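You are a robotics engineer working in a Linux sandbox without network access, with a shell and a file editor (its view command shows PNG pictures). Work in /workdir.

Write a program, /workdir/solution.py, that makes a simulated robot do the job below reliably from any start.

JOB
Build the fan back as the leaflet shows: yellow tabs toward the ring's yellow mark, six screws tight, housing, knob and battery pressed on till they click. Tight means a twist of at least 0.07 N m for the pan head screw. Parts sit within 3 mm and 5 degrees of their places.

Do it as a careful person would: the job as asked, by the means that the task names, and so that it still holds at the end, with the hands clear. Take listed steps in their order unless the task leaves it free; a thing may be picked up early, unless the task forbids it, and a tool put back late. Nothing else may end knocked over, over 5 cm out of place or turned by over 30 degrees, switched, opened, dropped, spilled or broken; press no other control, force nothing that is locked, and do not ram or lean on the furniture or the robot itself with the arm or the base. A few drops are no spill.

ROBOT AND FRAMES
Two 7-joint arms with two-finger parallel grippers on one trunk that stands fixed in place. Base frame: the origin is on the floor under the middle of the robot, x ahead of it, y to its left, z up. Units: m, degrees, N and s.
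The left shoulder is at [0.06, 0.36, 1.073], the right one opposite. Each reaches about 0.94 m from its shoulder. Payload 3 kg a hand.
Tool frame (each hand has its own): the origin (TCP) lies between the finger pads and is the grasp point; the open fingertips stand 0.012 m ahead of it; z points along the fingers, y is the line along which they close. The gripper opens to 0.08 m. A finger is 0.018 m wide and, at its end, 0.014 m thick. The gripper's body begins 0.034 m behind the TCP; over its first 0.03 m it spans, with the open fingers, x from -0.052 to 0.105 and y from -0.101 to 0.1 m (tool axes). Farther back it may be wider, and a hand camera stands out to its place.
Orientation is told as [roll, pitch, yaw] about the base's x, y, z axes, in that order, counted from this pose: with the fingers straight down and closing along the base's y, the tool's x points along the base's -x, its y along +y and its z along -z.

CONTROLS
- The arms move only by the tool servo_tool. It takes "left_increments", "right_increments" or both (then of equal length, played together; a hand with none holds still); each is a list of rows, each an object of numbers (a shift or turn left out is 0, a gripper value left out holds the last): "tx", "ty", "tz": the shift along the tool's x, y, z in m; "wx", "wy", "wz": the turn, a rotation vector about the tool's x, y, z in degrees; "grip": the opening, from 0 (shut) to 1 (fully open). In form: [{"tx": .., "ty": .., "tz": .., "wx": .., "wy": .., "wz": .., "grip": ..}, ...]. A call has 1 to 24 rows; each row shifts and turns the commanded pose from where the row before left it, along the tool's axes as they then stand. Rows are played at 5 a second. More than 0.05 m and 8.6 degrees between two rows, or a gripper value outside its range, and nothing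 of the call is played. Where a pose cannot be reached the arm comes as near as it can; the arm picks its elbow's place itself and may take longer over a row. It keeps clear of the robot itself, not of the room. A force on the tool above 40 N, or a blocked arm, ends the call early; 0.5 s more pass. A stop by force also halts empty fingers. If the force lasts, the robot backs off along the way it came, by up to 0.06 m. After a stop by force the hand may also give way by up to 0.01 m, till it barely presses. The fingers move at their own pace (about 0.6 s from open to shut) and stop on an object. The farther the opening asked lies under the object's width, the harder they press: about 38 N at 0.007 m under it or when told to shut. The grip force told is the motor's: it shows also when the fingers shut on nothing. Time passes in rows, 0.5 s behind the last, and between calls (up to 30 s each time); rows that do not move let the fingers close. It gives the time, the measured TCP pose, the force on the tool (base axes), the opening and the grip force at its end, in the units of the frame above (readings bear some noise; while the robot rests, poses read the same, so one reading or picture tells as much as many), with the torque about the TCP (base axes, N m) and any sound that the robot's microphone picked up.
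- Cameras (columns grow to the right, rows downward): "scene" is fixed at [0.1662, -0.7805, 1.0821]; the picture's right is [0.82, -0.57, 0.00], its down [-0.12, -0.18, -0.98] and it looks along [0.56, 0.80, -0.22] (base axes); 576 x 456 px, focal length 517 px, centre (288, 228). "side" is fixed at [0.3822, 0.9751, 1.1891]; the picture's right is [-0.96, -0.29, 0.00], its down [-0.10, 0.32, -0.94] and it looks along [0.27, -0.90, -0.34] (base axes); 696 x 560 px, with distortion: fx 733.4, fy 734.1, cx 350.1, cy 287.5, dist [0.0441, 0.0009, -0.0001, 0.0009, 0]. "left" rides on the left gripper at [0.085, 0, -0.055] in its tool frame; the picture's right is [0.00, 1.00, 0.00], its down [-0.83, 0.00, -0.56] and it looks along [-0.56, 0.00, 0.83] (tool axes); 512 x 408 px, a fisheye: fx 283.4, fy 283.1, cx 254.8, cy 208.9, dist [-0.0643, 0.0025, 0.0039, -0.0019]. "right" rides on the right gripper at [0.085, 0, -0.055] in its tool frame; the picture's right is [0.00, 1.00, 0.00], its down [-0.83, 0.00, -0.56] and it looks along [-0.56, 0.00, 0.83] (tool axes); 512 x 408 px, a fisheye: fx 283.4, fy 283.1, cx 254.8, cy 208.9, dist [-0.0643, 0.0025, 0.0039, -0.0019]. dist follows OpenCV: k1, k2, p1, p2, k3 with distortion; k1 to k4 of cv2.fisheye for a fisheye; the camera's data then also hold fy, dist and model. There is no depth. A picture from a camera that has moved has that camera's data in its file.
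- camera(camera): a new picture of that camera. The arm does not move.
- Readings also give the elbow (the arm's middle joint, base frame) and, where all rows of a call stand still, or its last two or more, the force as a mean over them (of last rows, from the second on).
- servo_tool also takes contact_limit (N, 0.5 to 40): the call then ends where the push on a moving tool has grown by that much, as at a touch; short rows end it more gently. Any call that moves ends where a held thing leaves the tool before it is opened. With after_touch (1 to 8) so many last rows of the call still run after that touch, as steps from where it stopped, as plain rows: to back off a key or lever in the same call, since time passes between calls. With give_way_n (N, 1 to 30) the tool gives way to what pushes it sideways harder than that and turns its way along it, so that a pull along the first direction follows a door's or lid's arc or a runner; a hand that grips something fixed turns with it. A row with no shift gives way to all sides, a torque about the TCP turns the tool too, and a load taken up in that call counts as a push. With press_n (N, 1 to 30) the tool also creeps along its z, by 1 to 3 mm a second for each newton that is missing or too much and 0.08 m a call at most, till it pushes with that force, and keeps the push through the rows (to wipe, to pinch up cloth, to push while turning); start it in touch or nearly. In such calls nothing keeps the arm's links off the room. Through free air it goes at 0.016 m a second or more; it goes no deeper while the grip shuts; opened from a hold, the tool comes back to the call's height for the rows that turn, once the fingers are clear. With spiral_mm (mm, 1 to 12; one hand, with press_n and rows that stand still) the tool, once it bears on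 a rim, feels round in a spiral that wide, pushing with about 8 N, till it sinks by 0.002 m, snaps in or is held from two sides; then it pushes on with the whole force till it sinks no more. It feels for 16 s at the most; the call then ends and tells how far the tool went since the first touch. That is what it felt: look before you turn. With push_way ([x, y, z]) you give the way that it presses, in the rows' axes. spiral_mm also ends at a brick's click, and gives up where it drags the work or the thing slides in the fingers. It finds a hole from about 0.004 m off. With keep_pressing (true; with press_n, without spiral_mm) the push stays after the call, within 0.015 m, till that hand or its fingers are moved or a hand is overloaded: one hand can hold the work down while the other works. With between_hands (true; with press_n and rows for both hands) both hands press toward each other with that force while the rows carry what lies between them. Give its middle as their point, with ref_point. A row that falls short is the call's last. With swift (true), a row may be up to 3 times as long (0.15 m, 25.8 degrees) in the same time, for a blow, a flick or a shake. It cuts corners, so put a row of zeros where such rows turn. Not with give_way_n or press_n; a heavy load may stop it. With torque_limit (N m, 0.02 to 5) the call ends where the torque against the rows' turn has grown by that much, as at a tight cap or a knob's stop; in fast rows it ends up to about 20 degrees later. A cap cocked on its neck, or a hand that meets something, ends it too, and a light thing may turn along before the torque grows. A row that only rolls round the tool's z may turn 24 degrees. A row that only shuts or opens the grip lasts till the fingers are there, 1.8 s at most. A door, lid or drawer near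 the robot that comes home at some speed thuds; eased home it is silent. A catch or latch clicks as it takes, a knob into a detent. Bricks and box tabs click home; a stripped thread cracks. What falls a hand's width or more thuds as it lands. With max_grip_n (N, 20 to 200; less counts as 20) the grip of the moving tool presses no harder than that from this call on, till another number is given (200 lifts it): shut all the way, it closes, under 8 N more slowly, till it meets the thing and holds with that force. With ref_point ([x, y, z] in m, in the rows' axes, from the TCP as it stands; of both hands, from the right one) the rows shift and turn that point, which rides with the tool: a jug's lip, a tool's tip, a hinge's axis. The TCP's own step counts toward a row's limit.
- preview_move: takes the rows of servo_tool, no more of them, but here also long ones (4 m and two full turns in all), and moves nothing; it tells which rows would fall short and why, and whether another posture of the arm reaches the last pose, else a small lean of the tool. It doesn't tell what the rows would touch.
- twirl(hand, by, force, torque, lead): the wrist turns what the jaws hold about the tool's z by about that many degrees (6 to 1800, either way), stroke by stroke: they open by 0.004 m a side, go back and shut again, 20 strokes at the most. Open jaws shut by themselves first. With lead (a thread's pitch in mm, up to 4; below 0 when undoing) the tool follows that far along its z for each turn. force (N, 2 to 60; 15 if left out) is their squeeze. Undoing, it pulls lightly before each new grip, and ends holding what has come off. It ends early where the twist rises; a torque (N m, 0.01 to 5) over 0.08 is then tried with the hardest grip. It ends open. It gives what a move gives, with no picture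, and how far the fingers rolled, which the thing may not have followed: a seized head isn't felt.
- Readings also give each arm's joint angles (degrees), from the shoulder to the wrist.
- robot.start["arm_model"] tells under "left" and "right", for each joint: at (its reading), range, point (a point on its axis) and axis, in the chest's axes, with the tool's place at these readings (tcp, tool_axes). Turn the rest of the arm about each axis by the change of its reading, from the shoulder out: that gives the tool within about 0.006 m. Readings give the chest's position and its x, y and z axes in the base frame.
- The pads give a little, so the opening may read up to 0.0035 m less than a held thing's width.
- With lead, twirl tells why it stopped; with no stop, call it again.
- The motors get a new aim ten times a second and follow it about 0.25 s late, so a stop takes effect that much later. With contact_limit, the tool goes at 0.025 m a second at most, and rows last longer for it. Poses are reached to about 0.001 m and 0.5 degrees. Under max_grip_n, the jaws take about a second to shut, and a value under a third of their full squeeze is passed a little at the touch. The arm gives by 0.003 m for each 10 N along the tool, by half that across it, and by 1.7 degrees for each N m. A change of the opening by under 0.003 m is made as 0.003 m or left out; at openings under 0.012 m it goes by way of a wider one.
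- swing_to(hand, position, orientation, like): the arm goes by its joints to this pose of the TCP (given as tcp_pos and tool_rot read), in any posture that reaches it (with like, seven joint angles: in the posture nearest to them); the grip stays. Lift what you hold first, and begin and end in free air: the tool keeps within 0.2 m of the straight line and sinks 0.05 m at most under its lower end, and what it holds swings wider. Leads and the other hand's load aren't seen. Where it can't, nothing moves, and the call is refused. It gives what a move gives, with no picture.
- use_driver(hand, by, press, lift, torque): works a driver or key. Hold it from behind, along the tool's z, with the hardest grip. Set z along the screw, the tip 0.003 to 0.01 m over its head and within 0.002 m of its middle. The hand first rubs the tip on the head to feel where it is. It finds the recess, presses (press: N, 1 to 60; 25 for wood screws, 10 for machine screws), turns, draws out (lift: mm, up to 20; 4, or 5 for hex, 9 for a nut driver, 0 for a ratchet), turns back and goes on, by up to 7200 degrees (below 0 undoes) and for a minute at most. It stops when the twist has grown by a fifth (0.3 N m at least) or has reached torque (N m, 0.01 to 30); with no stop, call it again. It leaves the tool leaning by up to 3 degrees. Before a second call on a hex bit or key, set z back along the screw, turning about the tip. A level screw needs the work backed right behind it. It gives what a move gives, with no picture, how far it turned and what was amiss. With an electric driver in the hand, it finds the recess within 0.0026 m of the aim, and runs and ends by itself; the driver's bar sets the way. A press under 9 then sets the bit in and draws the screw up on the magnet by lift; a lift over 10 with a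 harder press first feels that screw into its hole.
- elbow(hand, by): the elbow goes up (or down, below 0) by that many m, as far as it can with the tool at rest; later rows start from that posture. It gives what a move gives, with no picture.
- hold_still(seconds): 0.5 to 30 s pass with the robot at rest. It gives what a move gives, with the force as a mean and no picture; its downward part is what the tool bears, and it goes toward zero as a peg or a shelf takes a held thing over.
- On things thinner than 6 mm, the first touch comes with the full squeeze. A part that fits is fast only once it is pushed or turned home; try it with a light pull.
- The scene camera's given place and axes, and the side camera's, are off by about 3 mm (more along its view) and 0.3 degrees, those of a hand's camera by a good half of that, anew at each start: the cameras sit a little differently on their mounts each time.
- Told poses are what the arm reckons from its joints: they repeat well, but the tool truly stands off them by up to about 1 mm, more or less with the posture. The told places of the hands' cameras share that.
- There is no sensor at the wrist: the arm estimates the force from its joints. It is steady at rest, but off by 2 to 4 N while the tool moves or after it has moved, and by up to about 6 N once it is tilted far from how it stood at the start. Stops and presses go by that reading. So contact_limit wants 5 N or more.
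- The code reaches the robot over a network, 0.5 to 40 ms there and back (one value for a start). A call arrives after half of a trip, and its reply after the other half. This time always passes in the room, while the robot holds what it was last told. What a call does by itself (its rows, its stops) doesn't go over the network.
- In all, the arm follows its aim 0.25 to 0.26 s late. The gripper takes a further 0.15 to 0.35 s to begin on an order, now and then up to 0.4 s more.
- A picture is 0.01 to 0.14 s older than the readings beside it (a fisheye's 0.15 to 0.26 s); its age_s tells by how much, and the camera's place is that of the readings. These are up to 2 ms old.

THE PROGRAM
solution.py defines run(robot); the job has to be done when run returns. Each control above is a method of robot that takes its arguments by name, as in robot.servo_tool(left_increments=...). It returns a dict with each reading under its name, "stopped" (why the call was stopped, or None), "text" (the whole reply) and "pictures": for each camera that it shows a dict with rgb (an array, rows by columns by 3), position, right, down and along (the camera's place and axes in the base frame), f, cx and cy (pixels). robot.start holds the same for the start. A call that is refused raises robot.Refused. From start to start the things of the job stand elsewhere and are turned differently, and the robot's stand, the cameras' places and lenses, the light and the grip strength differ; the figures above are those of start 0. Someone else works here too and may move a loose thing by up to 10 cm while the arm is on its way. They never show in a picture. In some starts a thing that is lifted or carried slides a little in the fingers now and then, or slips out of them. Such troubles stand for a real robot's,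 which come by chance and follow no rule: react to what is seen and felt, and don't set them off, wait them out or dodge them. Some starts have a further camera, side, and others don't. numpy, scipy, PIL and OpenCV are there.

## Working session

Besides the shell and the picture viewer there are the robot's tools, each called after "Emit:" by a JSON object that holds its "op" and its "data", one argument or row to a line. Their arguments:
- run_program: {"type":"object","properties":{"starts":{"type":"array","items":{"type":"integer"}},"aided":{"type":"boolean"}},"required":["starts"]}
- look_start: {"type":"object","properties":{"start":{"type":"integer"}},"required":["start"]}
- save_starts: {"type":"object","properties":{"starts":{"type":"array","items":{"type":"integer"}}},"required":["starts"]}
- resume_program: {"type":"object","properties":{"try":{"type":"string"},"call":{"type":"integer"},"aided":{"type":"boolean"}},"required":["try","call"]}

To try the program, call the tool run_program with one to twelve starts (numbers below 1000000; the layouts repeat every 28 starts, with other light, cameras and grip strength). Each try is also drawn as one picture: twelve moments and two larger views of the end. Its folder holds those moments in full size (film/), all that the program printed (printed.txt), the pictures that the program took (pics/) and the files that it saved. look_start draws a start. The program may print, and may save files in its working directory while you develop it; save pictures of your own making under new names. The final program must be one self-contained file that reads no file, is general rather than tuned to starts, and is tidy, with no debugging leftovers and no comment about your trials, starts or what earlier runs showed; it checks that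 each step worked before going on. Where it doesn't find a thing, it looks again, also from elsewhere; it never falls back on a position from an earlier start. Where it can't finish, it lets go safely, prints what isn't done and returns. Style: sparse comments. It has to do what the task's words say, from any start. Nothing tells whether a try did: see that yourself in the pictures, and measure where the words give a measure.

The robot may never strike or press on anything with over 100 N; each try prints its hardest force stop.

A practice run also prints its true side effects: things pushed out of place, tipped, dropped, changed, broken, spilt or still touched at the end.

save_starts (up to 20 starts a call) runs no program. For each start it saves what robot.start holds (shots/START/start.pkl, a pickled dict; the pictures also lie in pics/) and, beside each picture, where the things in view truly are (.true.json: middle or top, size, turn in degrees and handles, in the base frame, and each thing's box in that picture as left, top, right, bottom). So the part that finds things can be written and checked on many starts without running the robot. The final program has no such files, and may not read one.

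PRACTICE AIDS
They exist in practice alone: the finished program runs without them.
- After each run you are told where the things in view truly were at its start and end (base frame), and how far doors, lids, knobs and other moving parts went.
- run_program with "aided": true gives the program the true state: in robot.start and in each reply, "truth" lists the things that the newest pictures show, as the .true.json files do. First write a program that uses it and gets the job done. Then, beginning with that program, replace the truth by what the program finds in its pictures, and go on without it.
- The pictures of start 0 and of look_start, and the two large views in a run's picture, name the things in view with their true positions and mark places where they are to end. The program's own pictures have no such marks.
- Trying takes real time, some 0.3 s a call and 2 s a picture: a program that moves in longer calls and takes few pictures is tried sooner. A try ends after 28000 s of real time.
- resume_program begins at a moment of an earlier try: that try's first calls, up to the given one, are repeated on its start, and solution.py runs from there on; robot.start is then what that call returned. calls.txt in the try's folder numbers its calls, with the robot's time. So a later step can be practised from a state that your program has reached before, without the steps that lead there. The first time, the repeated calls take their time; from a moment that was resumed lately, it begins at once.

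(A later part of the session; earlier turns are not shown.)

```bash
cd /workdir && cat prog/c_arm.py prog/d_plan.py
```

```text
class Chain:
    """The kinematics of one arm, for many poses at once."""

    def __init__(self, model, chest):
        self.at, self.limits = np.array(model['at']), np.array(model['range']) + (1.0, -1.0)
        self.limits[3, 0] = 34
        self.axes = np.array(model['axis']) @ chest[:3, :3].T
        self.axes /= length(self.axes)[:, None]
        self.points = apply(chest, model['point'])
        self.tool = chest @ pose(model['tcp'], Rotation.from_matrix(np.array(model['tool_axes']).T).as_matrix())
        self.shoulder = self.points[1]
        self.base_sense, self.roll_sense = np.sign(self.axes[0, 2]), -np.sign(self.axes[6] @ self.tool[:3, 2])

    def bearing(self, tools):
        offset = tools[..., :3, 3] - self.shoulder
        return np.degrees(np.arctan2(offset[..., 1], offset[..., 0]))

    def forward(self, joints):
        frame = np.tile(np.eye(4), (len(joints), 1, 1))
        axes, points = [], []
        for axis, point, angle in zip(self.axes, self.points, (joints - self.at).T):
            axes.append(frame[:, :3, :3] @ axis)
            points.append(apply(frame, point))
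            step = np.tile(np.eye(4), (len(joints), 1, 1))
            step[:, :3, :3] = turn(np.outer(angle, axis))
            step[:, :3, 3] = point - step[:, :3, :3] @ point
            frame = frame @ step
        return frame @ self.tool, np.stack(axes, 1), np.stack(points, 1)

    def solve(self, tools, spare=3, near=None):
        """Joint angles, near the given ones or else with the elbow on top, and whether they reach the poses."""
        low, high = self.limits[:, 0] + spare, self.limits[:, 1] - spare
        bearing, middle = self.bearing(tools), self.limits[6].mean()
        joints = np.tile([0.0, 20.0, 0.0, 100.0, 0.0, 60.0, 0.0], (len(tools), 1))
        joints[:, 0] = bearing * self.base_sense
        joints[:, 6] = middle + wrap((tool_angles(tools)[:, 2] - bearing) * self.roll_sense - middle)
        if near is not None:
            joints[:] = near
        free = np.tile([1.0, 1, near is not None, 1, 1, 1, 1], (len(tools), 1))
        for count in range(28):
            reached, axes, points = self.forward(joints)
            twist = Rotation.from_matrix(tools[:, :3, :3] @ np.swapaxes(reached[:, :3, :3], 1, 2)).as_rotvec()
            error = np.hstack([tools[:, :3, 3] - reached[:, :3, 3], twist * 0.3])
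            if length(error).max() < 1e-4:
                break
            rates = np.concatenate([np.cross(axes, reached[:, None, :3, 3] - points), axes * 0.3], 2) * free[..., None]
            gram = np.swapaxes(rates, 1, 2) @ rates + np.eye(6) * (2e-5 + 0.05 * length(error) ** 2)[:, None, None]
            step = np.degrees((rates @ np.linalg.solve(gram, error[..., None]))[..., 0])
            wanted = joints + step / np.maximum(1, np.abs(step).max(1) / 25)[:, None]
            joints = np.clip(wanted, low, high)
            if count >= 10:
                free = ((joints > low) & (joints < high)).astype(float)
        return joints, (length(error) < 5e-4) & (np.abs(joints[:, 2]) < 40)

    def strain(self, joints):
        room = np.minimum(joints - self.limits[:, 0], self.limits[:, 1] - joints)
        return np.sum(np.maximum(1 - room / (16, 16, 16, 26, 16, 16, 16), 0) ** 2, 1) * 2.5 + (joints[:, 2] / 30) ** 2

    def underside(self, joints):
        """Points under the wrist and the forearm."""
        _, axes, points = self.forward(joints)
        wrist, elbow, across = points[:, 5], points[:, 3], axes[:, 5]
        centres = np.stack([wrist + (elbow - wrist) * along + across * side
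                            for along in (0, .15, .3, .5, .7) for side in (-.075, 0, .075)], 1)
        ball = np.array([v / length(v) for v in np.array(list(product((-1, 0, 1), (-1, 0, 1), (-1, 0)))) if v.any()])
        return (centres[:, :, None] + ball * 0.056).reshape(len(joints), -1, 3)


class Hand:
    """One arm with its gripper. `aim` is the pose that it was last told to take."""

    def __init__(self, link, side):
        self.link, self.side = link, side
        start = link.reply
        self.chain = Chain(start['arm_model'][side], pose(start['chest position'], np.array(start['chest axes']).T))
        self.aim = self.pose
        self.lens_shift, self.grasp, self.misses = np.zeros(3), None, []

    def reading(self, name):
        return np.array(self.link.reply[f'{self.side}_{name}'], float)

    @property
    def pose(self):
        roll, pitch, yaw = self.reading('tool_rot')
        return pose(self.reading('tcp_pos'), tool_axes(yaw, pitch, roll))

    @property
    def width(self):
        return float(self.reading('width'))

    @staticmethod
    def rows(start, end, pace=0.045):
        spin = Rotation.from_matrix(start[:3, :3].T @ end[:3, :3]).as_rotvec(degrees=True)
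        count = int(max(1, np.ceil(apart(start, end) / pace), np.ceil(length(spin) / 8.4)))
        shifts = [(end - start)[:3, 3] / count @ start[:3, :3] @ turn(spin * i / count) for i in range(count)]
        return [dict(zip(('tx', 'ty', 'tz', 'wx', 'wy', 'wz'), map(float, [*shift, *spin / count]))) for shift in shifts]

    def play(self, rows, **options):
        for first in range(0, len(rows), 24):
            reply = self.link.call('servo_tool', **{f'{self.side}_increments': rows[first:first + 24]}, **options)
            why = reply['stopped'] or ''
            if 'out of reach' in reply['text']:
                self.aim = self.pose
                raise Setback(f'the {self.side} arm fell short')
            if 'left the tool' in why or 'blocked' in why or why and not options:
                self.aim = self.pose
                raise Setback(why)
            if why:
                break
        return reply

    def follow(self, *poses, pace=0.03):
        rows = [row for start, end in pairwise((self.aim, *poses)) if not np.allclose(start, end)
                for row in self.rows(start, end, pace)]
        self.aim = poses[-1]
        if rows:
            self.play(rows)

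    def swing(self, tool, joints):
        """Goes by short strides, since the robot may choose a way of its own for a long one."""
        start = self.reading('joint angles')
        postures = np.linspace(start, joints, int(np.abs(joints - start).max() / 35) + 2)[1:]
        for aim, posture in zip([*self.chain.forward(postures)[0][:-1], tool], postures):
            note('swinging', posture)
            try:
                reply = self.link.call('swing_to', hand=self.side, position=aim[:3, 3].tolist(),
                                       orientation=tool_angles(aim).tolist(), like=posture.tolist())
            except Refusal:
                note('refused')
                self.follow(aim)
                continue
            note('swung', aim, posture)
            self.aim = aim
            if reply['stopped'] or apart(self.pose, aim) > 0.01:
                self.aim = self.pose
                raise Setback(reply['stopped'] or f'the {self.side} arm fell short')

    def lift(self, by, pace=0.015):
        self.follow(shifted(self.aim, UP * by), pace=pace)

    def settle(self, points):
        """Corrects the hand until those points of the tool stand where they were told to."""
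        for _ in range(3):
            if length(apply(self.aim, points) - apply(self.pose, points)).max() < 0.0007:
                break
            self.play([{key: 0.8 * value for key, value in row.items()} for row in self.rows(self.pose, self.aim)])

    def catch_up(self):
        self.aim = at_height(self.aim, self.pose[2, 3])

    def slide(self, end, pace, force):
        """Goes gently to the pose; tells whether something stopped the hand first."""
        rows, self.aim = self.rows(self.aim, end, pace), end
        return self.play(rows, contact_limit=force)['stopped'] is not None

    def probe(self, height, pace=0.003, force=6):
        """Goes down or up until the TCP is at that height; tells whether something stopped it first."""
        touched = self.slide(at_height(self.aim, height), pace, force)
        if touched:
            self.catch_up()
        return touched

    def press(self, force, rows=5, **options):
        reply = self.play([{'tz': 0.0}] * rows, press_n=force, push_way=(-self.aim[2, :3]).tolist(), **options)
        if reply['stopped']:
            self.aim = self.pose
        self.catch_up()
        return reply

    def grip(self, opening):
        self.play([{'grip': float(np.clip(opening / 0.08, 0, 1))}])

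    def open_wide(self):
        if self.width < 0.078:
            self.grip(0.08)

    def picture(self):
        self.play([{'tz': 0.0}])
        picture = self.link.call('camera', camera=self.side)['pictures'][self.side]
        return View(picture, self.width, self.lens_shift)


class Link:
    """The robot, its newest readings, and what it has heard."""

    def __init__(self, robot):
        self.robot, self.reply, self.sounds = robot, dict(robot.start), ''

    def call(self, name, **arguments):
        try:
            reply = getattr(self.robot, name)(**arguments)
        except self.robot.Refused as refusal:
            raise Refusal(f'{name} was refused: {refusal}') from refusal
        self.reply.update(reply)
        self.sounds += ' '.join(line for line in reply['text'].splitlines() if 'heard' in line)
        return reply


# `before` and `after` are the tool's pose in the thing's frame before and after the fingers shut.
Grasp = namedtuple('Grasp', 'before after widths opening cost')
Plan = namedtuple('Plan', 'cost hand grasp goal')
NO_PLAN = Plan(np.inf, None, None, None)


def pinch(point, yaw, pitch):
    """The tool's pose over the point, which is in mm, with the lowest edge of the fingers at its height."""
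    lean = np.radians(abs(pitch))
    return pose((point + UP * (12.5 * np.cos(lean) + 9 * np.sin(lean))) / 1000, tool_axes(yaw, pitch))


def grasps(point, yaws, pitches, width, opening, cost=0.0, lean=25):
    widths = width / 1000 - 0.0035, width / 1000 + 0.002
    return [Grasp(tool, tool, widths, opening / 1000, cost + (pitch / lean) ** 2)
            for yaw, pitch in product(yaws, pitches) for tool in [pinch(point, yaw, pitch)]]


def head_grasps():
    """Grasps on a standing screw, as deep as the rim of its hole allows."""
    for aside, pitch in product((-4.5, 0, 4.5), (-30, -22, -15, -9, 0, 9, 15, 22, 30)):
        sine = np.sin(np.radians(pitch))
        height = max(11, 9.9 + 9 * abs(sine) + aside * sine)
        tool = pose(UP * height / 1000, tool_axes(0, pitch)) @ pose((-aside / 1000, 0, -0.0125))
        for yaw in range(0, 360, 15) if height < 13.5 else ():
            yield Grasp(flat((0, 0, 0), yaw) @ tool, tool, (0.005, 0.01), 0.02,
                        abs(aside) / 20 + (pitch / 24) ** 2 + (height - 11) / 8)


GRASPS = {
    'guard': grasps((0, 0, 60), (0, 180), (-20, -10, 0, 10, 20), 36, 60, lean=15)
    + grasps((0, 0, 60), (90, 270), (-20, -10, 0, 10, 20), 44, 66, lean=15),
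    'handle': [grasp for y in (0, -20, 20) for grasp in grasps(
        (-11, y, 31), (90, 270), (-32, -22, -12, 0, 12, 22, 32, 42), 12, 32, abs(y) / 20)],
    'housing': grasps((-8, 0, 7), (0, 180), (-30, -20, -10, 0, 10, 20, 30), 55, 74, lean=12)
    + grasps((21, 0, 25), (90, 270), (-24, -12, 0, 12, 24), 64.3, 72, 0.8, 12),
    'knob': [grasp._replace(before=flat((0, 0, 0), yaw) @ grasp.before) for yaw in range(0, 360, 15)
             for grasp in grasps((0, 0, 3), (0,), (-30, -20, -10, 0, 10, 20, 30, 40), 23, 40, lean=12)],
    'battery': grasps((0, 0, 20), (0, 180), (-30, -20, -10, 0, 10, 20, 30, 40), 50.5, 70, lean=12)
    + grasps((0, 0, 20), (90, 270), (-30, -20, -10, 0, 10, 20, 30, 40), 64.5, 80, 0.5, 12),
    'driver': grasps((0, 0, 181), (0, 180), (-30,), 42, 76, -1.4),
    'standing screw': list(head_grasps()),
    'lying screw': [Grasp(*[inverse(lying_screw(0)) @ pinch((-5.7, 0, 0), 180, 45)] * 2, (0.0065, 0.0095), 0.02, 0)],
    'inverted screw': [],
}

# Where a thing at rest may be held to shift it: between two points (mm), with the hand's yaw, by how much
# the hand may be askew and rolled, and the width between the pads.
HOLDS = {
    'guard': [((0, 0, 66), (0, 0, 70), 0, 8, 0, 36), ((0, 0, 66), (0, 0, 70), 90, 8, 0, 44)],
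    'handle': [((-11, -35, 39), (-11, 35, 39), 90, 28, 28, 12)],
    'housing': [((-30, 0, 17), (30, 0, 17), 0, 10, 8, 55), ((21, -15, 30), (21, 15, 30), 90, 0, 0, 64)],
    'knob': [((0, 0, 9), (0, 0, 14), 0, 90, 12, 23)],
    'battery': [((-20, 0, 36), (20, 0, 36), 0, 14, 10, 51), ((0, -14, 36), (0, 14, 36), 90, 8, 8, 65)],
    'lying screw': [((-2.5, 0, 4.4), (-2.5, 0, 4.4), 0, 90, 7, 7)],
    'inverted screw': [((0, 0, 4), (0, 0, 4), 0, 90, 7, 7)],
}


def resting(kind):
    return {'lying screw': lying_screw(0), 'inverted screw': inverted_screw(0)}.get(kind, np.eye(4))


@lru_cache
def passed_points(kind):
    """The points of a resting thing that the fingers have to pass on their way down."""
    solids = SHAPES['guard'][2:3] if kind == 'guard' else SHAPES[kind.split()[-1]]
    points = apply(resting(kind), surface_points(solids, radius_of(solids) / 8 + 0.001))
    return np.vstack([points - UP * drop for drop in (0, 0.005, 0.01)])


def rough_grasp(kind, dice):
    """A grasp that only serves to lay a thing down elsewhere, drawn with ten dice (-1 to 1); None if it would not hold."""
    first, last, yaw, askew, roll, width = HOLDS[kind][-int(dice[9] > 0)]
    point = (np.add(first, last) + np.subtract(last, first) * dice[0]) / 2000
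    yaw, askew, roll, pitch = yaw + 180 * (dice[1] > 0), askew * dice[2], roll * dice[3], 7 + 38 * dice[4]
    tool = pose(point, turn(UP * (yaw + askew)) @ turn((roll, 0, 0)) @ tool_axes(0, pitch))
    tool = tool @ pose((0.008 * dice[5], 0, -0.0075 + 0.003 * dice[6]))
    x, y, z = apply(inverse(tool), passed_points(kind)).T
    across, meets_palm = y[(np.abs(x) < 0.014) & (z < 0.014)], z[x > -0.056].min() < -0.031
    opening = min(np.ptp(across) + 0.013 * 2.6 ** dice[7], 0.08)
    play = (opening - np.ptp(across)) / 2 - 0.0016
    tool = tool @ pose((0, (across.min() + across.max()) / 2 + play * dice[8], 0))
    lowest = apply(tool, finger_points(opening))[:, 2].min() - 0.0005
    tool = shifted(tool, -UP * (lowest if 'screw' in kind else min(lowest - 0.002, 0)))
    x, y, z = apply(inverse(tool), point)
    margins = np.array([0.008 - abs(x), 0.011 - z, play * (1 - abs(dice[8]))])
    if margins.min() < 0 or meets_palm:
        return None
    cost = (2 * np.exp(-1000 * margins).sum() + (pitch / 50) ** 2 + (roll / 20) ** 2 + (y / (0.002 if kind == 'handle' else 0.01)) ** 2
            + (length(point[:2]) / 0.035) ** 2 + (askew / 90) ** 2 * {'knob': 0, 'inverted screw': 0, 'lying screw': 2.5}.get(kind, 10))
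    if kind == 'lying screw':
        after = inverse(lying_screw(0)) @ pinch((-2, 0, 0), yaw, pitch)
    elif kind == 'inverted screw':
        after = inverse(lying_screw(0)) @ pinch((-4, 0, 0), *((0, 45) if pitch < 10 else (180, -24)))
    else:
        after = pose(point, turn(UP * yaw) @ turn((roll * (kind == 'handle'), 0, 0)) @ tool_axes(0, pitch)) @ pose((-x, 0, -z))
    return Grasp(inverse(resting(kind)) @ tool, after, (width / 1000 - 0.004, width / 1000 + 0.012), opening, cost)


def attitude(kind, frame):
    if kind != 'screw':
        return kind
    return 'standing screw' if frame[2, 2] > 0.8 else 'inverted screw' if frame[2, 2] < -0.8 else 'lying screw'


def any_yaw(frame, step=15):
    return np.array([swivelled(frame, frame[:3, 3], UP * yaw) for yaw in range(0, 360, step)])


def finger_points(openings):
    return FINGER_POINTS + np.multiply.outer(openings / 2 - 0.01, np.sign(FINGER_POINTS) * (0, 1, 0))


@lru_cache
def shape_points(kind):
    return surface_points(SHAPES[kind], 0.012)


FINGER_POINTS = surface_points(finger_solids(0.02), 0.006)
HAND_POINTS = np.vstack([surface_points(HAND_SOLIDS[:4], 0.012), surface_points(HAND_SOLIDS[4:], 0.024)])


class Relief:
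    """How high the things on the bench stand, each widened by several margins."""
    CELL, CORNER, SIZE = 0.0015, np.array([0.0, -0.85]), np.array([900, 1150])
    MARGINS = (0.0015, 0.0045, 0.009, 0.018)

    def __init__(self, things, floor=BENCH):
        heights = np.full(self.SIZE, floor, np.float32)
        for thing in things:
            frame = thing.pose
            for solid in thing.solids:
                corners = apply(frame, solid.points)
                cells = self.cells(corners)
                low, high = cells.min(0), cells.max(0) + 1
                x, y = (self.CORNER[i] + np.arange(low[i], high[i]) * self.CELL for i in (0, 1))
                top = np.full(high - low, corners[:, 2].max())
                for a, b, c, d in solid.planes @ inverse(frame):
                    if c > 0.1:
                        top = np.minimum(top, -(a * x[:, None] + b * y + d) / c)
                inside = cv2.fillConvexPoly(np.zeros(top.shape, np.uint8), cv2.convexHull((cells - low)[:, ::-1]), 1)
                patch = heights[low[0]:high[0], low[1]:high[1]]
                patch[:] = np.maximum(patch, top * inside)
        self.layers = [cv2.dilate(heights, cv2.getStructuringElement(
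            cv2.MORPH_ELLIPSE, (2 * round(margin / self.CELL) + 1,) * 2)) for margin in self.MARGINS]

    def cells(self, points):
        return np.clip((points[..., :2] - self.CORNER) / self.CELL + 0.5, 0, self.SIZE - 1).astype(np.int32)

    def gaps(self, points):
        """For each margin and each set of points, how high the set stays above everything."""
        x, y = np.moveaxis(self.cells(points), -1, 0)
        return np.array([(points[..., 2] - layer[x, y]).min(-1) for layer in self.layers])

    def rate(self, hand, tools, openings):
        """What it costs to bring the hand down to each of the poses; infinite where it can't be done."""
        chain, costs = hand.chain, np.full(len(tools), np.inf)
        live = np.flatnonzero((length(tools[:, :2, 3] - chain.shoulder[:2]) < 0.94) & (tools[:, 2, 2] < -0.68))
        live = live[self.gaps(apply(tools[live], HAND_POINTS[::11]))[0] > 0.002]
        fingers = self.gaps(apply(tools[live], finger_points(np.resize(openings, len(tools))[live]))) < -0.0005
        costs[live], live = (0, 1.0, 0.4, 0.1) @ fingers + np.where(fingers[0], np.inf, 0), live[~fingers[0]]
        body = self.gaps(apply(tools[live], HAND_POINTS)) < np.array([[0.002], [0.003], [0.0045], [0.006]])
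        costs[live] += (0, 1.5, 0.6, 0.25) @ body + np.where(body[0], np.inf, 0)
        live = live[~body[0]]
        if len(live):
            (joints, reached), (raised, leaves) = (chain.solve(shifted(tools[live], UP * lift)) for lift in (0, 0.06))
            reached &= leaves & (self.gaps(chain.underside(joints))[3] > 0.01)
            costs[live] += np.where(reached, (chain.strain(joints) + chain.strain(raised)) / 2, np.inf)
        for miss in hand.misses:
            costs += 2 * ((length((tools - miss)[:, :2, 3]) < 0.015) & (angle_between(tools, miss) < 20))
        wrists = apply(tools, (0, 0, -0.25))[:, :2]
        room = np.minimum(wrists[:, 0] - 0.1, length(wrists - chain.shoulder[:2] * (1, -1)) - 0.22)
        costs += np.where(room > 0, 30 * np.maximum(0.09 - room, 0), np.inf)
        return costs + 12 * np.maximum(np.abs(tools[:, 1, 3] - chain.shoulder[1]) - 0.6, 0)

    def rate_grasps(self, hand, frames, choices, placing=False):
        """Costs of taking a thing from each frame (rows), or of leaving it there, by each grasp (columns)."""
        keys = [(*grasp.after.flat, release_of(grasp)) if placing else (*grasp.before.flat, grasp.opening) for grasp in choices]
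        keys, columns = np.unique(keys, axis=0, return_inverse=True)
        tools = frames[:, None] @ keys[:, :16].reshape(-1, 4, 4)
        return self.rate(hand, tools.reshape(-1, 4, 4), keys[:, 16]).reshape(len(frames), -1)[:, columns.ravel()]

    def misfit(self, hand, tools, openings):
        """How badly the hand would run into things in each of the poses; infinite where they are out of reach."""
        points = np.concatenate([apply(tools, finger_points(openings))[:, ::2], apply(tools, HAND_POINTS[::2])], 1)
        x, y = np.moveaxis(self.cells(points), -1, 0)
        depths = np.clip(self.layers[0][x, y] - points[..., 2], 0, 0.01)
        return np.where(hand.chain.solve(tools)[1], depths.sum(1) * 100, np.inf)

    def passable(self, chain, first, last, points, margin):
        """Whether the arm, with those points of the tool, can swing from one posture to the other."""
        joints = np.linspace(first, last, int(np.abs(last - first).max() / 3) + 3)
        tools = chain.forward(joints)[0]
        places = tools[:, :3, 3]
        return (length(places - np.linspace(places[0], places[-1], len(places))).max() < 0.17
                and places[:, 2].min() > places[[0, -1], 2].min() - 0.04
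                and self.gaps(apply(tools, points))[margin].min() > 0.012
                and self.gaps(chain.underside(joints))[3].min() > 0.01)

    def route(self, hand, goal, points):
        """Poses, each with its posture, that lead from above where the hand is to above the goal."""
        chain, ends = hand.chain, []
        postures = hand.reading('joint angles'), chain.solve(goal[None])[0][0]
        for tool, near in zip((hand.aim, goal), postures):
            tools = np.array([shifted(tool, UP * lift) for lift in (0, 0.015, 0.032, 0.055, 0.085, 0.12, 0.17, 0.23, 0.3)])
            joints, reached = chain.solve(tools, 0, near)
            ends.append(list(zip(tools, joints))[:1 + np.argmin([*reached[1:], False])])
        raised = np.array([(q[0], 0, 0, 100, 0, 80, q[6]) for q in (postures[0], np.mean(postures, 0), postures[1])])
        raised = list(zip(chain.forward(raised)[0], raised))
        pairs = sorted(product(*ends), key=lambda pair: pair[0][0][2, 3] + pair[1][0][2, 3])
        routes = [[first, *via, last] for via in ([], raised[1:2], raised) for first, last in pairs]
        aside = np.random.default_rng(0).normal(np.mean(postures, 0), 14, (400, 7)).clip(*chain.limits.T)
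        routes += [[ends[0][-1], via, ends[1][-1]] for via in zip(chain.forward(aside)[0], aside)]
        for margin, route in product((3, 1), routes) if self.gaps(apply(goal, points))[0] > -0.003 else ():
            if all(self.passable(chain, a, b, points, margin) for (_, a), (_, b) in pairwise(route)):
                return route
        raise NoRoom(f'there is no way for the {hand.side} arm')


def release_of(grasp):
    return min(grasp.opening, grasp.widths[1] + 0.009)
```

```bash
cd /workdir && cat prog/e_work.py
```

```text
PARTS = ('guard', 'housing', 'battery', 'handle', 'knob')
PARKING = {'left': pose((0.32, 0.58, 1.15), tool_axes(0)), 'right': pose((0.32, -0.58, 1.15), tool_axes(0))}

# Rounds of pictures: the hand, its camera's x and y from the middle of the search, the tool's yaw and pitch.
RING_SEARCH = [
    [('left', -0.08, 0.2, 0, 10), ('right', -0.08, -0.2, 0, 10), ('right', 0.05, -0.1, 90, 25)],
    [('right', -0.15, -0.4, 0, 15), ('right', 0.2, -0.3, 120, 25), ('left', -0.15, 0.4, 0, 15), ('left', 0.2, 0.2, -120, 25)],
]
PART_SEARCH = [
    [('left', -0.05, 0.3, 0, 20), ('left', 0.1, 0.4, -110, 20), ('right', -0.2, -0.4, 0, 15), ('right', -0.2, -0.1, 0, 15),
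     ('right', 0, -0.45, 80, 15), ('right', 0, -0.15, 90, 25), ('right', 0.15, -0.05, 180, 30),
     ('right', 0.15, -0.25, 170, 30)],
    [('right', 0.2, -0.5, 130, 25), ('right', 0.02, -0.32, 180, 30), ('right', -0.15, -0.25, 90, 30),
     ('right', -0.1, -0.52, 45, 25), ('right', -0.05, 0, 0, 30), ('left', -0.2, 0.15, 0, 25), ('left', 0.15, 0.2, -170, 30)],
]


class Workplace:
    """What is where, and how the hands get about."""

    def __init__(self, robot):
        self.link = Link(robot)
        self.hands = {side: Hand(self.link, side) for side in PARKING}
        self.hand = self.hands['right']
        self.things, self.screws = {}, []
        self.floor = self.foreign = None
        self.random = np.random.default_rng(0)

    def __getitem__(self, name):
        return self.things[name]

    def all_but(self, *these):
        return [thing for thing in (*self.things.values(), *self.screws) if not any(map(thing.rides_on, these))]

    def load(self):
        return next((thing for thing in self.all_but() if thing.carrier is self.hand), None)

    def loose_screws(self):
        return [screw for screw in self.screws if screw.carrier is None]

    def loose_parts(self):
        return [self[name] for name in PARTS if self[name].carrier is None]

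    # Moving

    def use(self, hand):
        for other in self.hands.values():
            if other is not hand:
                self.park(other)
        self.hand = hand

    def nearest_hand(self, thing):
        """Calls on the hand that is nearest to the thing, and tells an easy pose for it there."""
        self.use(min(self.hands.values(), key=lambda hand: length(hand.chain.shoulder - thing.place)))
        return pose(thing.place, tool_axes(self.hand.chain.bearing(thing.pose), -15))

    def park(self, hand):
        if apart(hand.aim, PARKING[hand.side]) > 0.02:
            self.hand = hand
            self.travel(PARKING[hand.side])

    def travel(self, goal):
        hand, others = self.hand, self.all_but(self.hand)
        points = [apply(inverse(hand.pose) @ thing.pose, shape_points(thing.kind))
                  for thing in self.all_but() if thing not in others]
        points = np.vstack([HAND_POINTS, finger_points(hand.width), *points])
        route = Relief(others, BENCH + 0.037).route(hand, goal, points)
        note('route', route, goal)
        try:
            hand.follow(route[0][0])
            for tool, joints in route[1:]:
                hand.swing(tool, joints)
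            hand.follow(goal, pace=0.018)
        except Setback as setback:
            hand.misses += [goal] * ('left the tool' not in str(setback))
            raise

    def descend(self, tool, points=((0, 0, 0.012),)):
        """Brings the hand over the pose and then carefully down to it."""
        hand = self.hand
        if length((tool - hand.aim)[:2, 3]) < 0.006 and angle_between(tool, hand.aim) < 4:
            hand.follow(at_height(tool, hand.aim[2, 3]))
        else:
            self.travel(shifted(tool, UP * 0.05))
        for gap, pace, force in ((0.012, 0.005, 11), (0, 0.003, 9)):
            if hand.probe(tool[2, 3] + gap, pace, force):
                hand.misses.append(tool)
                raise Setback('the hand met something on its way down')
            hand.settle(points)

    # Looking

    def overlook(self, centre, side, x, y, yaw, pitch):
        self.use(self.hands[side])
        tool = pose((centre[0] + x, centre[1] + y, BENCH + 0.37), tool_axes(yaw, pitch)) @ pose(-LENS[:3, 3])
        outward = (tool[:3, 3] - self.hand.chain.shoulder) * (1, 1, 0)
        tools = np.array([shifted(tool, outward * (0.55 / length(outward) - 1) * t) for t in np.linspace(0, 1, 20)])
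        self.travel(tools[self.hand.chain.solve(tools, spare=8)[1].argmax()])
        self.hand.open_wide()
        return self.hand.picture()

    def look(self, point, near, height=0.14):
        """A picture of the point from that height, with the hand turned as in `near` if that gives a clear view."""
        hand, load = self.hand, self.load()
        axes = [near[:3, :3]]
        if load is None or load.kind == 'screw':
            axes += [tool_axes(yaw, pitch) for yaw in range(0, 360, 30) for pitch in (-30, -15, 0, 25)]
        tools = np.array([pose(near[:3, 3], turned) for turned in axes])
        eyes = apply(tools, LENS[:3, 3])
        tools[:, 2, 3] += np.maximum(point[2] + height - eyes[:, 2], 0.035 if load else 0.05)
        extra = np.repeat((0, 0.05, 0.11, 0.18), len(tools))
        tools, relief = shifted(np.tile(tools, (4, 1, 1)), np.outer(extra, UP)), Relief(self.all_but(hand))
        sight = point + (apply(tools, LENS[:3, 3]) - point)[:, None] * np.linspace(0.06, 0.9, 30)[:, None]
        costs = np.minimum(relief.rate(hand, tools, hand.width if load else 0.08), 40) / 2 + angle_between(tools, near) / 45
        self.travel(tools[np.argmin(costs + 8 * (relief.gaps(sight)[1] < 0) + 50 * extra)])
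        if load is None:
            hand.open_wide()
        return hand.picture()

    def observe(self, thing, near):
        """Looks at a thing and corrects its pose; tells whether it is still about where it was."""
        corners = apply(thing.pose, shape_points(thing.kind))
        view = self.look(np.append(corners.mean(0)[:2], corners[:, 2].max()), near, 0.13 + radius_of(thing.solids) * 0.6)
        return self.update(thing, view)

    def update(self, thing, view):
        """Corrects a thing's pose from the view; tells whether it was seen."""
        others = [other for other in self.all_but() if other is not thing]
        if thing.carrier is self.hand:
            x, y = thing.pose[:3, :2].T
            motions = [(*x * .005, 0, 0, 0), (*y * .003, 0, 0, 0), (0, 0, 0, *y * 4), (0, 0, 0, *x)]
            frame, score = fit(thing.solids, thing.pose, [view], motions, pivot=inverse(thing.local)[:3, 3])
            seen = score > 0.42
            note('update', thing, view, frame, score, others)
            if apart(frame, thing.pose) < 0.011:
                return seen
        elif thing.kind == 'screw':
            support = self.support_of(thing)
            if support is self['block']:
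                self.update(support, view)
            frame, score = fit_screw(view, apply(thing.pose, (0, 0, 0.012)), support,
                                     [other for other in others if other is not support], attitude('screw', thing.pose))
            seen = score > 0.7
            if seen:
                thing.carrier = self['block'] if attitude('screw', frame) == 'standing screw' else None
        else:
            frame, score = fit(thing.solids, thing.pose, [view], sliding(0.005, 4 * (thing.kind != 'knob')), others)
            seen = score > 0.42
            if seen and thing.kind == 'battery' and thing.carrier is None and label_is_reversed(view, frame):
                frame = frame @ flat((0, 0, 0), 180)
        note('update', thing, view, frame, score, others)
        if seen:
            thing.put(frame, thing.carrier)
        return seen

    def supports(self):
        """What a screw may lie on; None is the mat."""
        return [None, self['block'], *[self['guard']] * (self['guard'].carrier is self['jig']), self['jig'], self['stand']]

    def support_of(self, screw):
        return min(self.supports(), key=lambda support: abs(top_of(support) + 0.004 - apply(screw.pose, (0, 0, 0.013))[2]))

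    def locate(self, name, views, centre, half, floor=BENCH):
        if name not in self.things:
            frame = find(name, views, centre, half, floor, self.all_but())
            if frame is not None:
                self.things[name] = Thing(name, frame)
        return name in self.things

    def find_ring(self):
        views = []
        for side, hand in self.hands.items():
            self.hand = hand
            hand.lift(max(BENCH + 0.33 - hand.aim[2, 3], 0))
            hand.open_wide()
            hand.lens_shift = hand.lens_shift + lens_shift(hand.picture())
            views.append(hand.picture())
        for stops in RING_SEARCH:
            views += [self.overlook((0.62, 0.05), *stop) for stop in stops]
            if self.locate('ring', views, (0.62, 0.05), (0.45, 0.5), BENCH + 0.012):
                self.sight_ring()
                self.things['jig'] = Thing('jig', at_height(self['ring'].pose, BENCH))
                return
        raise Setback('the ring is not to be seen')

    def sight_ring(self):
        self.update(self['ring'], self.overlook(self['ring'].place, 'left', -0.05, 0, 0, 10))

    def survey(self):
        """Finds anew everything that lies loose, and the first time also what stands fixed."""
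        if 'jig' not in self.things:
            self.find_ring()
        self.things = {name: thing for name, thing in self.things.items() if name not in PARTS or thing.carrier}
        self.screws = [screw for screw in self.screws if screw.carrier]
        middle, views = self['jig'].place[:2], []
        left, right, whole = (middle + (0, 0.3), (0.35, 0.4)), (middle - (0, 0.3), (0.35, 0.35)), (middle, (0.35, 0.7))
        for number, stops in enumerate(PART_SEARCH):
            views += [self.overlook(middle, *stop) for stop in stops]
            if 'stand' not in self.things and self.locate('full stand', views, *(whole if number else right)):
                frame = self.things.pop('full stand').pose
                self.things.update(stand=Thing('stand', frame), driver=Thing('driver', frame @ DRIVER_SEAT))
            missing = [name for name in ('block', *PARTS) if not self.locate(
                name, views, *(whole if number else left if name == 'guard' else right))]
            missing += ['stand'] * ('stand' not in self.things)
            if not missing:
                self.map_floor(views)
                missing = self.find_screws(views, *whole)
            if not missing:
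                return
        raise Setback(f'not to be seen: {", ".join(missing)}')

    def map_floor(self, views):
        if self.floor is None:
            self.floor = plane_points(self['jig'].place, (0.45, 0.7), 0.005, BENCH)
            self.foreign = off_mat(views, self.floor, self.all_but())
            wedges = backdrop(self.floor, self.foreign, self['jig'].place[0] + 0.16)
            self.things['backdrop'] = Thing('backdrop', np.eye(4), wedges)

    def find_screws(self, views, centre, half):
        found = []
        for support in self.supports():
            others = [thing for thing in self.all_but() if thing is not support]
            region = (centre, half) if support is None else (support.place, (radius_of(support.solids),) * 2)
            if len(self.screws) + sum(score > 0.85 for _, score in found) < 6:
                found += [max((fit_screw(view, spot, support, others) for view in best_views(views, spot)),
                              key=lambda result: result[1], default=(None, 0))
                          for spot in screw_spots(views, *region, support, others)[:9]]
        found.sort(key=lambda result: -result[1])
        note('screws', found)
        for frame, score in found:
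            if score > 0.6 and len(self.screws) < 6:
                screw = Thing('screw', frame)
                screw.put(frame, self['block'] if attitude('screw', frame) == 'standing screw' else None)
                sure = score > 0.87 and self.support_of(screw) is not self['guard']
                with suppress(NoRoom):
                    if (sure or self.observe(screw, self.nearest_hand(screw))) and all(
                            length(apply(screw.pose - other.pose, (0, 0, 0.012))) > 0.005 for other in self.screws):
                        self.screws.append(screw)
        return ['a screw'] * (len(self.screws) < 6)

    # Choosing grasps

    def plan(self, starts, goals, choices, relief):
        """For each start the cheapest way to take the thing from there to one of the goals."""
        best = [NO_PLAN] * len(starts)
        for hand in self.hands.values() if choices else ():
            leaving = relief.rate_grasps(hand, goals, choices, placing=True)
            usable = np.flatnonzero(np.isfinite(leaving.min(0)))
            if len(usable):
                costs = relief.rate_grasps(hand, starts, [choices[k] for k in usable])
                costs += [leaving[:, k].min() + choices[k].cost + 0.6 * (hand is not self.hand) for k in usable]
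                for number, k in enumerate(costs.argmin(1)):
                    if costs[number, k] < best[number].cost:
                        best[number] = Plan(costs[number, k], hand, choices[usable[k]], goals[leaving[:, usable[k]].argmin()])
        return best

    def free_places(self, thing, relief):
        """For each of some free spots on the mat, the nearest and roomiest first, the poses the thing can rest in."""
        x, y = np.moveaxis(relief.cells(self.floor), -1, 0)
        room = ndimage.distance_transform_edt(relief.layers[0][x, y] < BENCH + 0.001) * 0.005
        room[ndimage.distance_transform_edt(~self.foreign) * 0.005 < max(radius_of(thing.solids), 0.035)] = 0
        costs = length(self.floor - (thing.place + self['block'].place) / 2) - 2.5 * np.minimum(room, 0.09)
        costs[room < radius_of(thing.solids) * 0.8 + 0.02] = np.inf
        for _ in range(30):
            if np.isfinite(costs.min()):
                spot = self.floor.reshape(-1, 3)[costs.argmin()]
                costs[length(self.floor - spot) < 0.04] = np.inf
                places = any_yaw(lying_screw(spot) if thing.kind == 'screw' else pose(spot), 30)
                places = places[relief.gaps(apply(places, shape_points(thing.kind)))[2] > -0.001]
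                if len(places):
                    yield places

    def direct(self, thing, goals):
        choices = GRASPS[attitude(thing.kind, thing.pose)]
        return self.plan(thing.pose[None], goals, choices, Relief(self.all_but(thing)))[0]

    def takings(self, thing, others):
        """The best few ways to take the thing in order to shift it. In a tight spot they are bred from near misses."""
        kind, relief, plans = attitude(thing.kind, thing.pose), Relief(others), [NO_PLAN]
        for hand in sorted(self.hands.values(), key=lambda hand: length(hand.chain.shoulder - thing.place)):
            throws = self.random.uniform(-1, 1, (500, 10))
            for survivors in (0, 150, 100, 70, 50, 30, 15, 15):
                drawn = [(grasp, dice) for dice in throws if (grasp := rough_grasp(kind, dice))]
                tools, _, _, openings, risks = map(np.array, zip(*(grasp for grasp, _ in drawn)))
                costs = relief.rate(hand, thing.pose @ tools, openings) + risks
                plans += [Plan(cost, hand, grasp, None) for cost, (grasp, _) in zip(costs, drawn)]
                plans = sorted(plans, key=lambda plan: plan.cost)[:8]
                if plans[0].cost < 2.5:
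                    return plans
                costs = np.minimum(costs, 8 + risks + relief.misfit(hand, thing.pose @ tools, openings))
                parents = [drawn[k][1] for k in costs.argsort()[:survivors] if costs[k] < np.inf]
                if parents:
                    throws = self.random.normal(self.random.choice(parents, 1500), 0.08 + survivors / 1200).clip(-1, 1)
                elif survivors:
                    break
                else:
                    throws = self.random.uniform(-1, 1, (5000, 10))
        return plans

    def blockers(self, thing):
        """The loose things that are in the way of a much easier grasp on the thing."""
        loose = [other for other in self.loose_parts() + self.loose_screws() if other is not thing]
        hemmed_in = self.takings(thing, self.all_but(thing))[0]
        freed = self.takings(thing, self.all_but(thing, *loose))[0] if hemmed_in.cost > 3.5 else hemmed_in
        if freed.cost + 2 >= hemmed_in.cost:
            return []
        costs = [Relief(others).rate(freed.hand, thing.pose[None] @ freed.grasp.before, freed.grasp.opening)[0]
                 for others in [[]] + [[other] for other in loose]]
        return [other for other, cost in zip(loose, costs[1:]) if cost > costs[0] + 1]

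    def detour(self, thing, goals=None, later=()):
        """A plan to lay the thing where it can be taken again, for one of the goals and with the later things there."""
        now, then = Relief(self.all_but(thing)), Relief([*self.all_but(thing), *later])
        takings = [plan for plan in self.takings(thing, self.all_but(thing)) if plan.cost < np.inf]
        best = NO_PLAN
        for number, places in enumerate(self.free_places(thing, then) if takings else ()):
            choices = GRASPS[attitude(thing.kind, places[0])]
            onward = [leg.cost for leg in self.plan(places, places if goals is None else goals, choices, then)]
            if thing.kind == 'screw':
                onward += ndimage.uniform_filter1d(np.minimum(onward, 7), 3, mode='wrap')
            for k in np.argsort(onward)[:3]:
                if onward[k] < best.cost:
                    leg = self.plan(thing.pose[None], places[k:k + 1], [plan.grasp for plan in takings], now)[0]
                    if leg.cost + onward[k] + number / 20 < best.cost:
                        best = leg._replace(cost=leg.cost + onward[k] + number / 20)
            if best.cost < takings[0].cost + 1.5 + number / 4:
                break
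        return best
```

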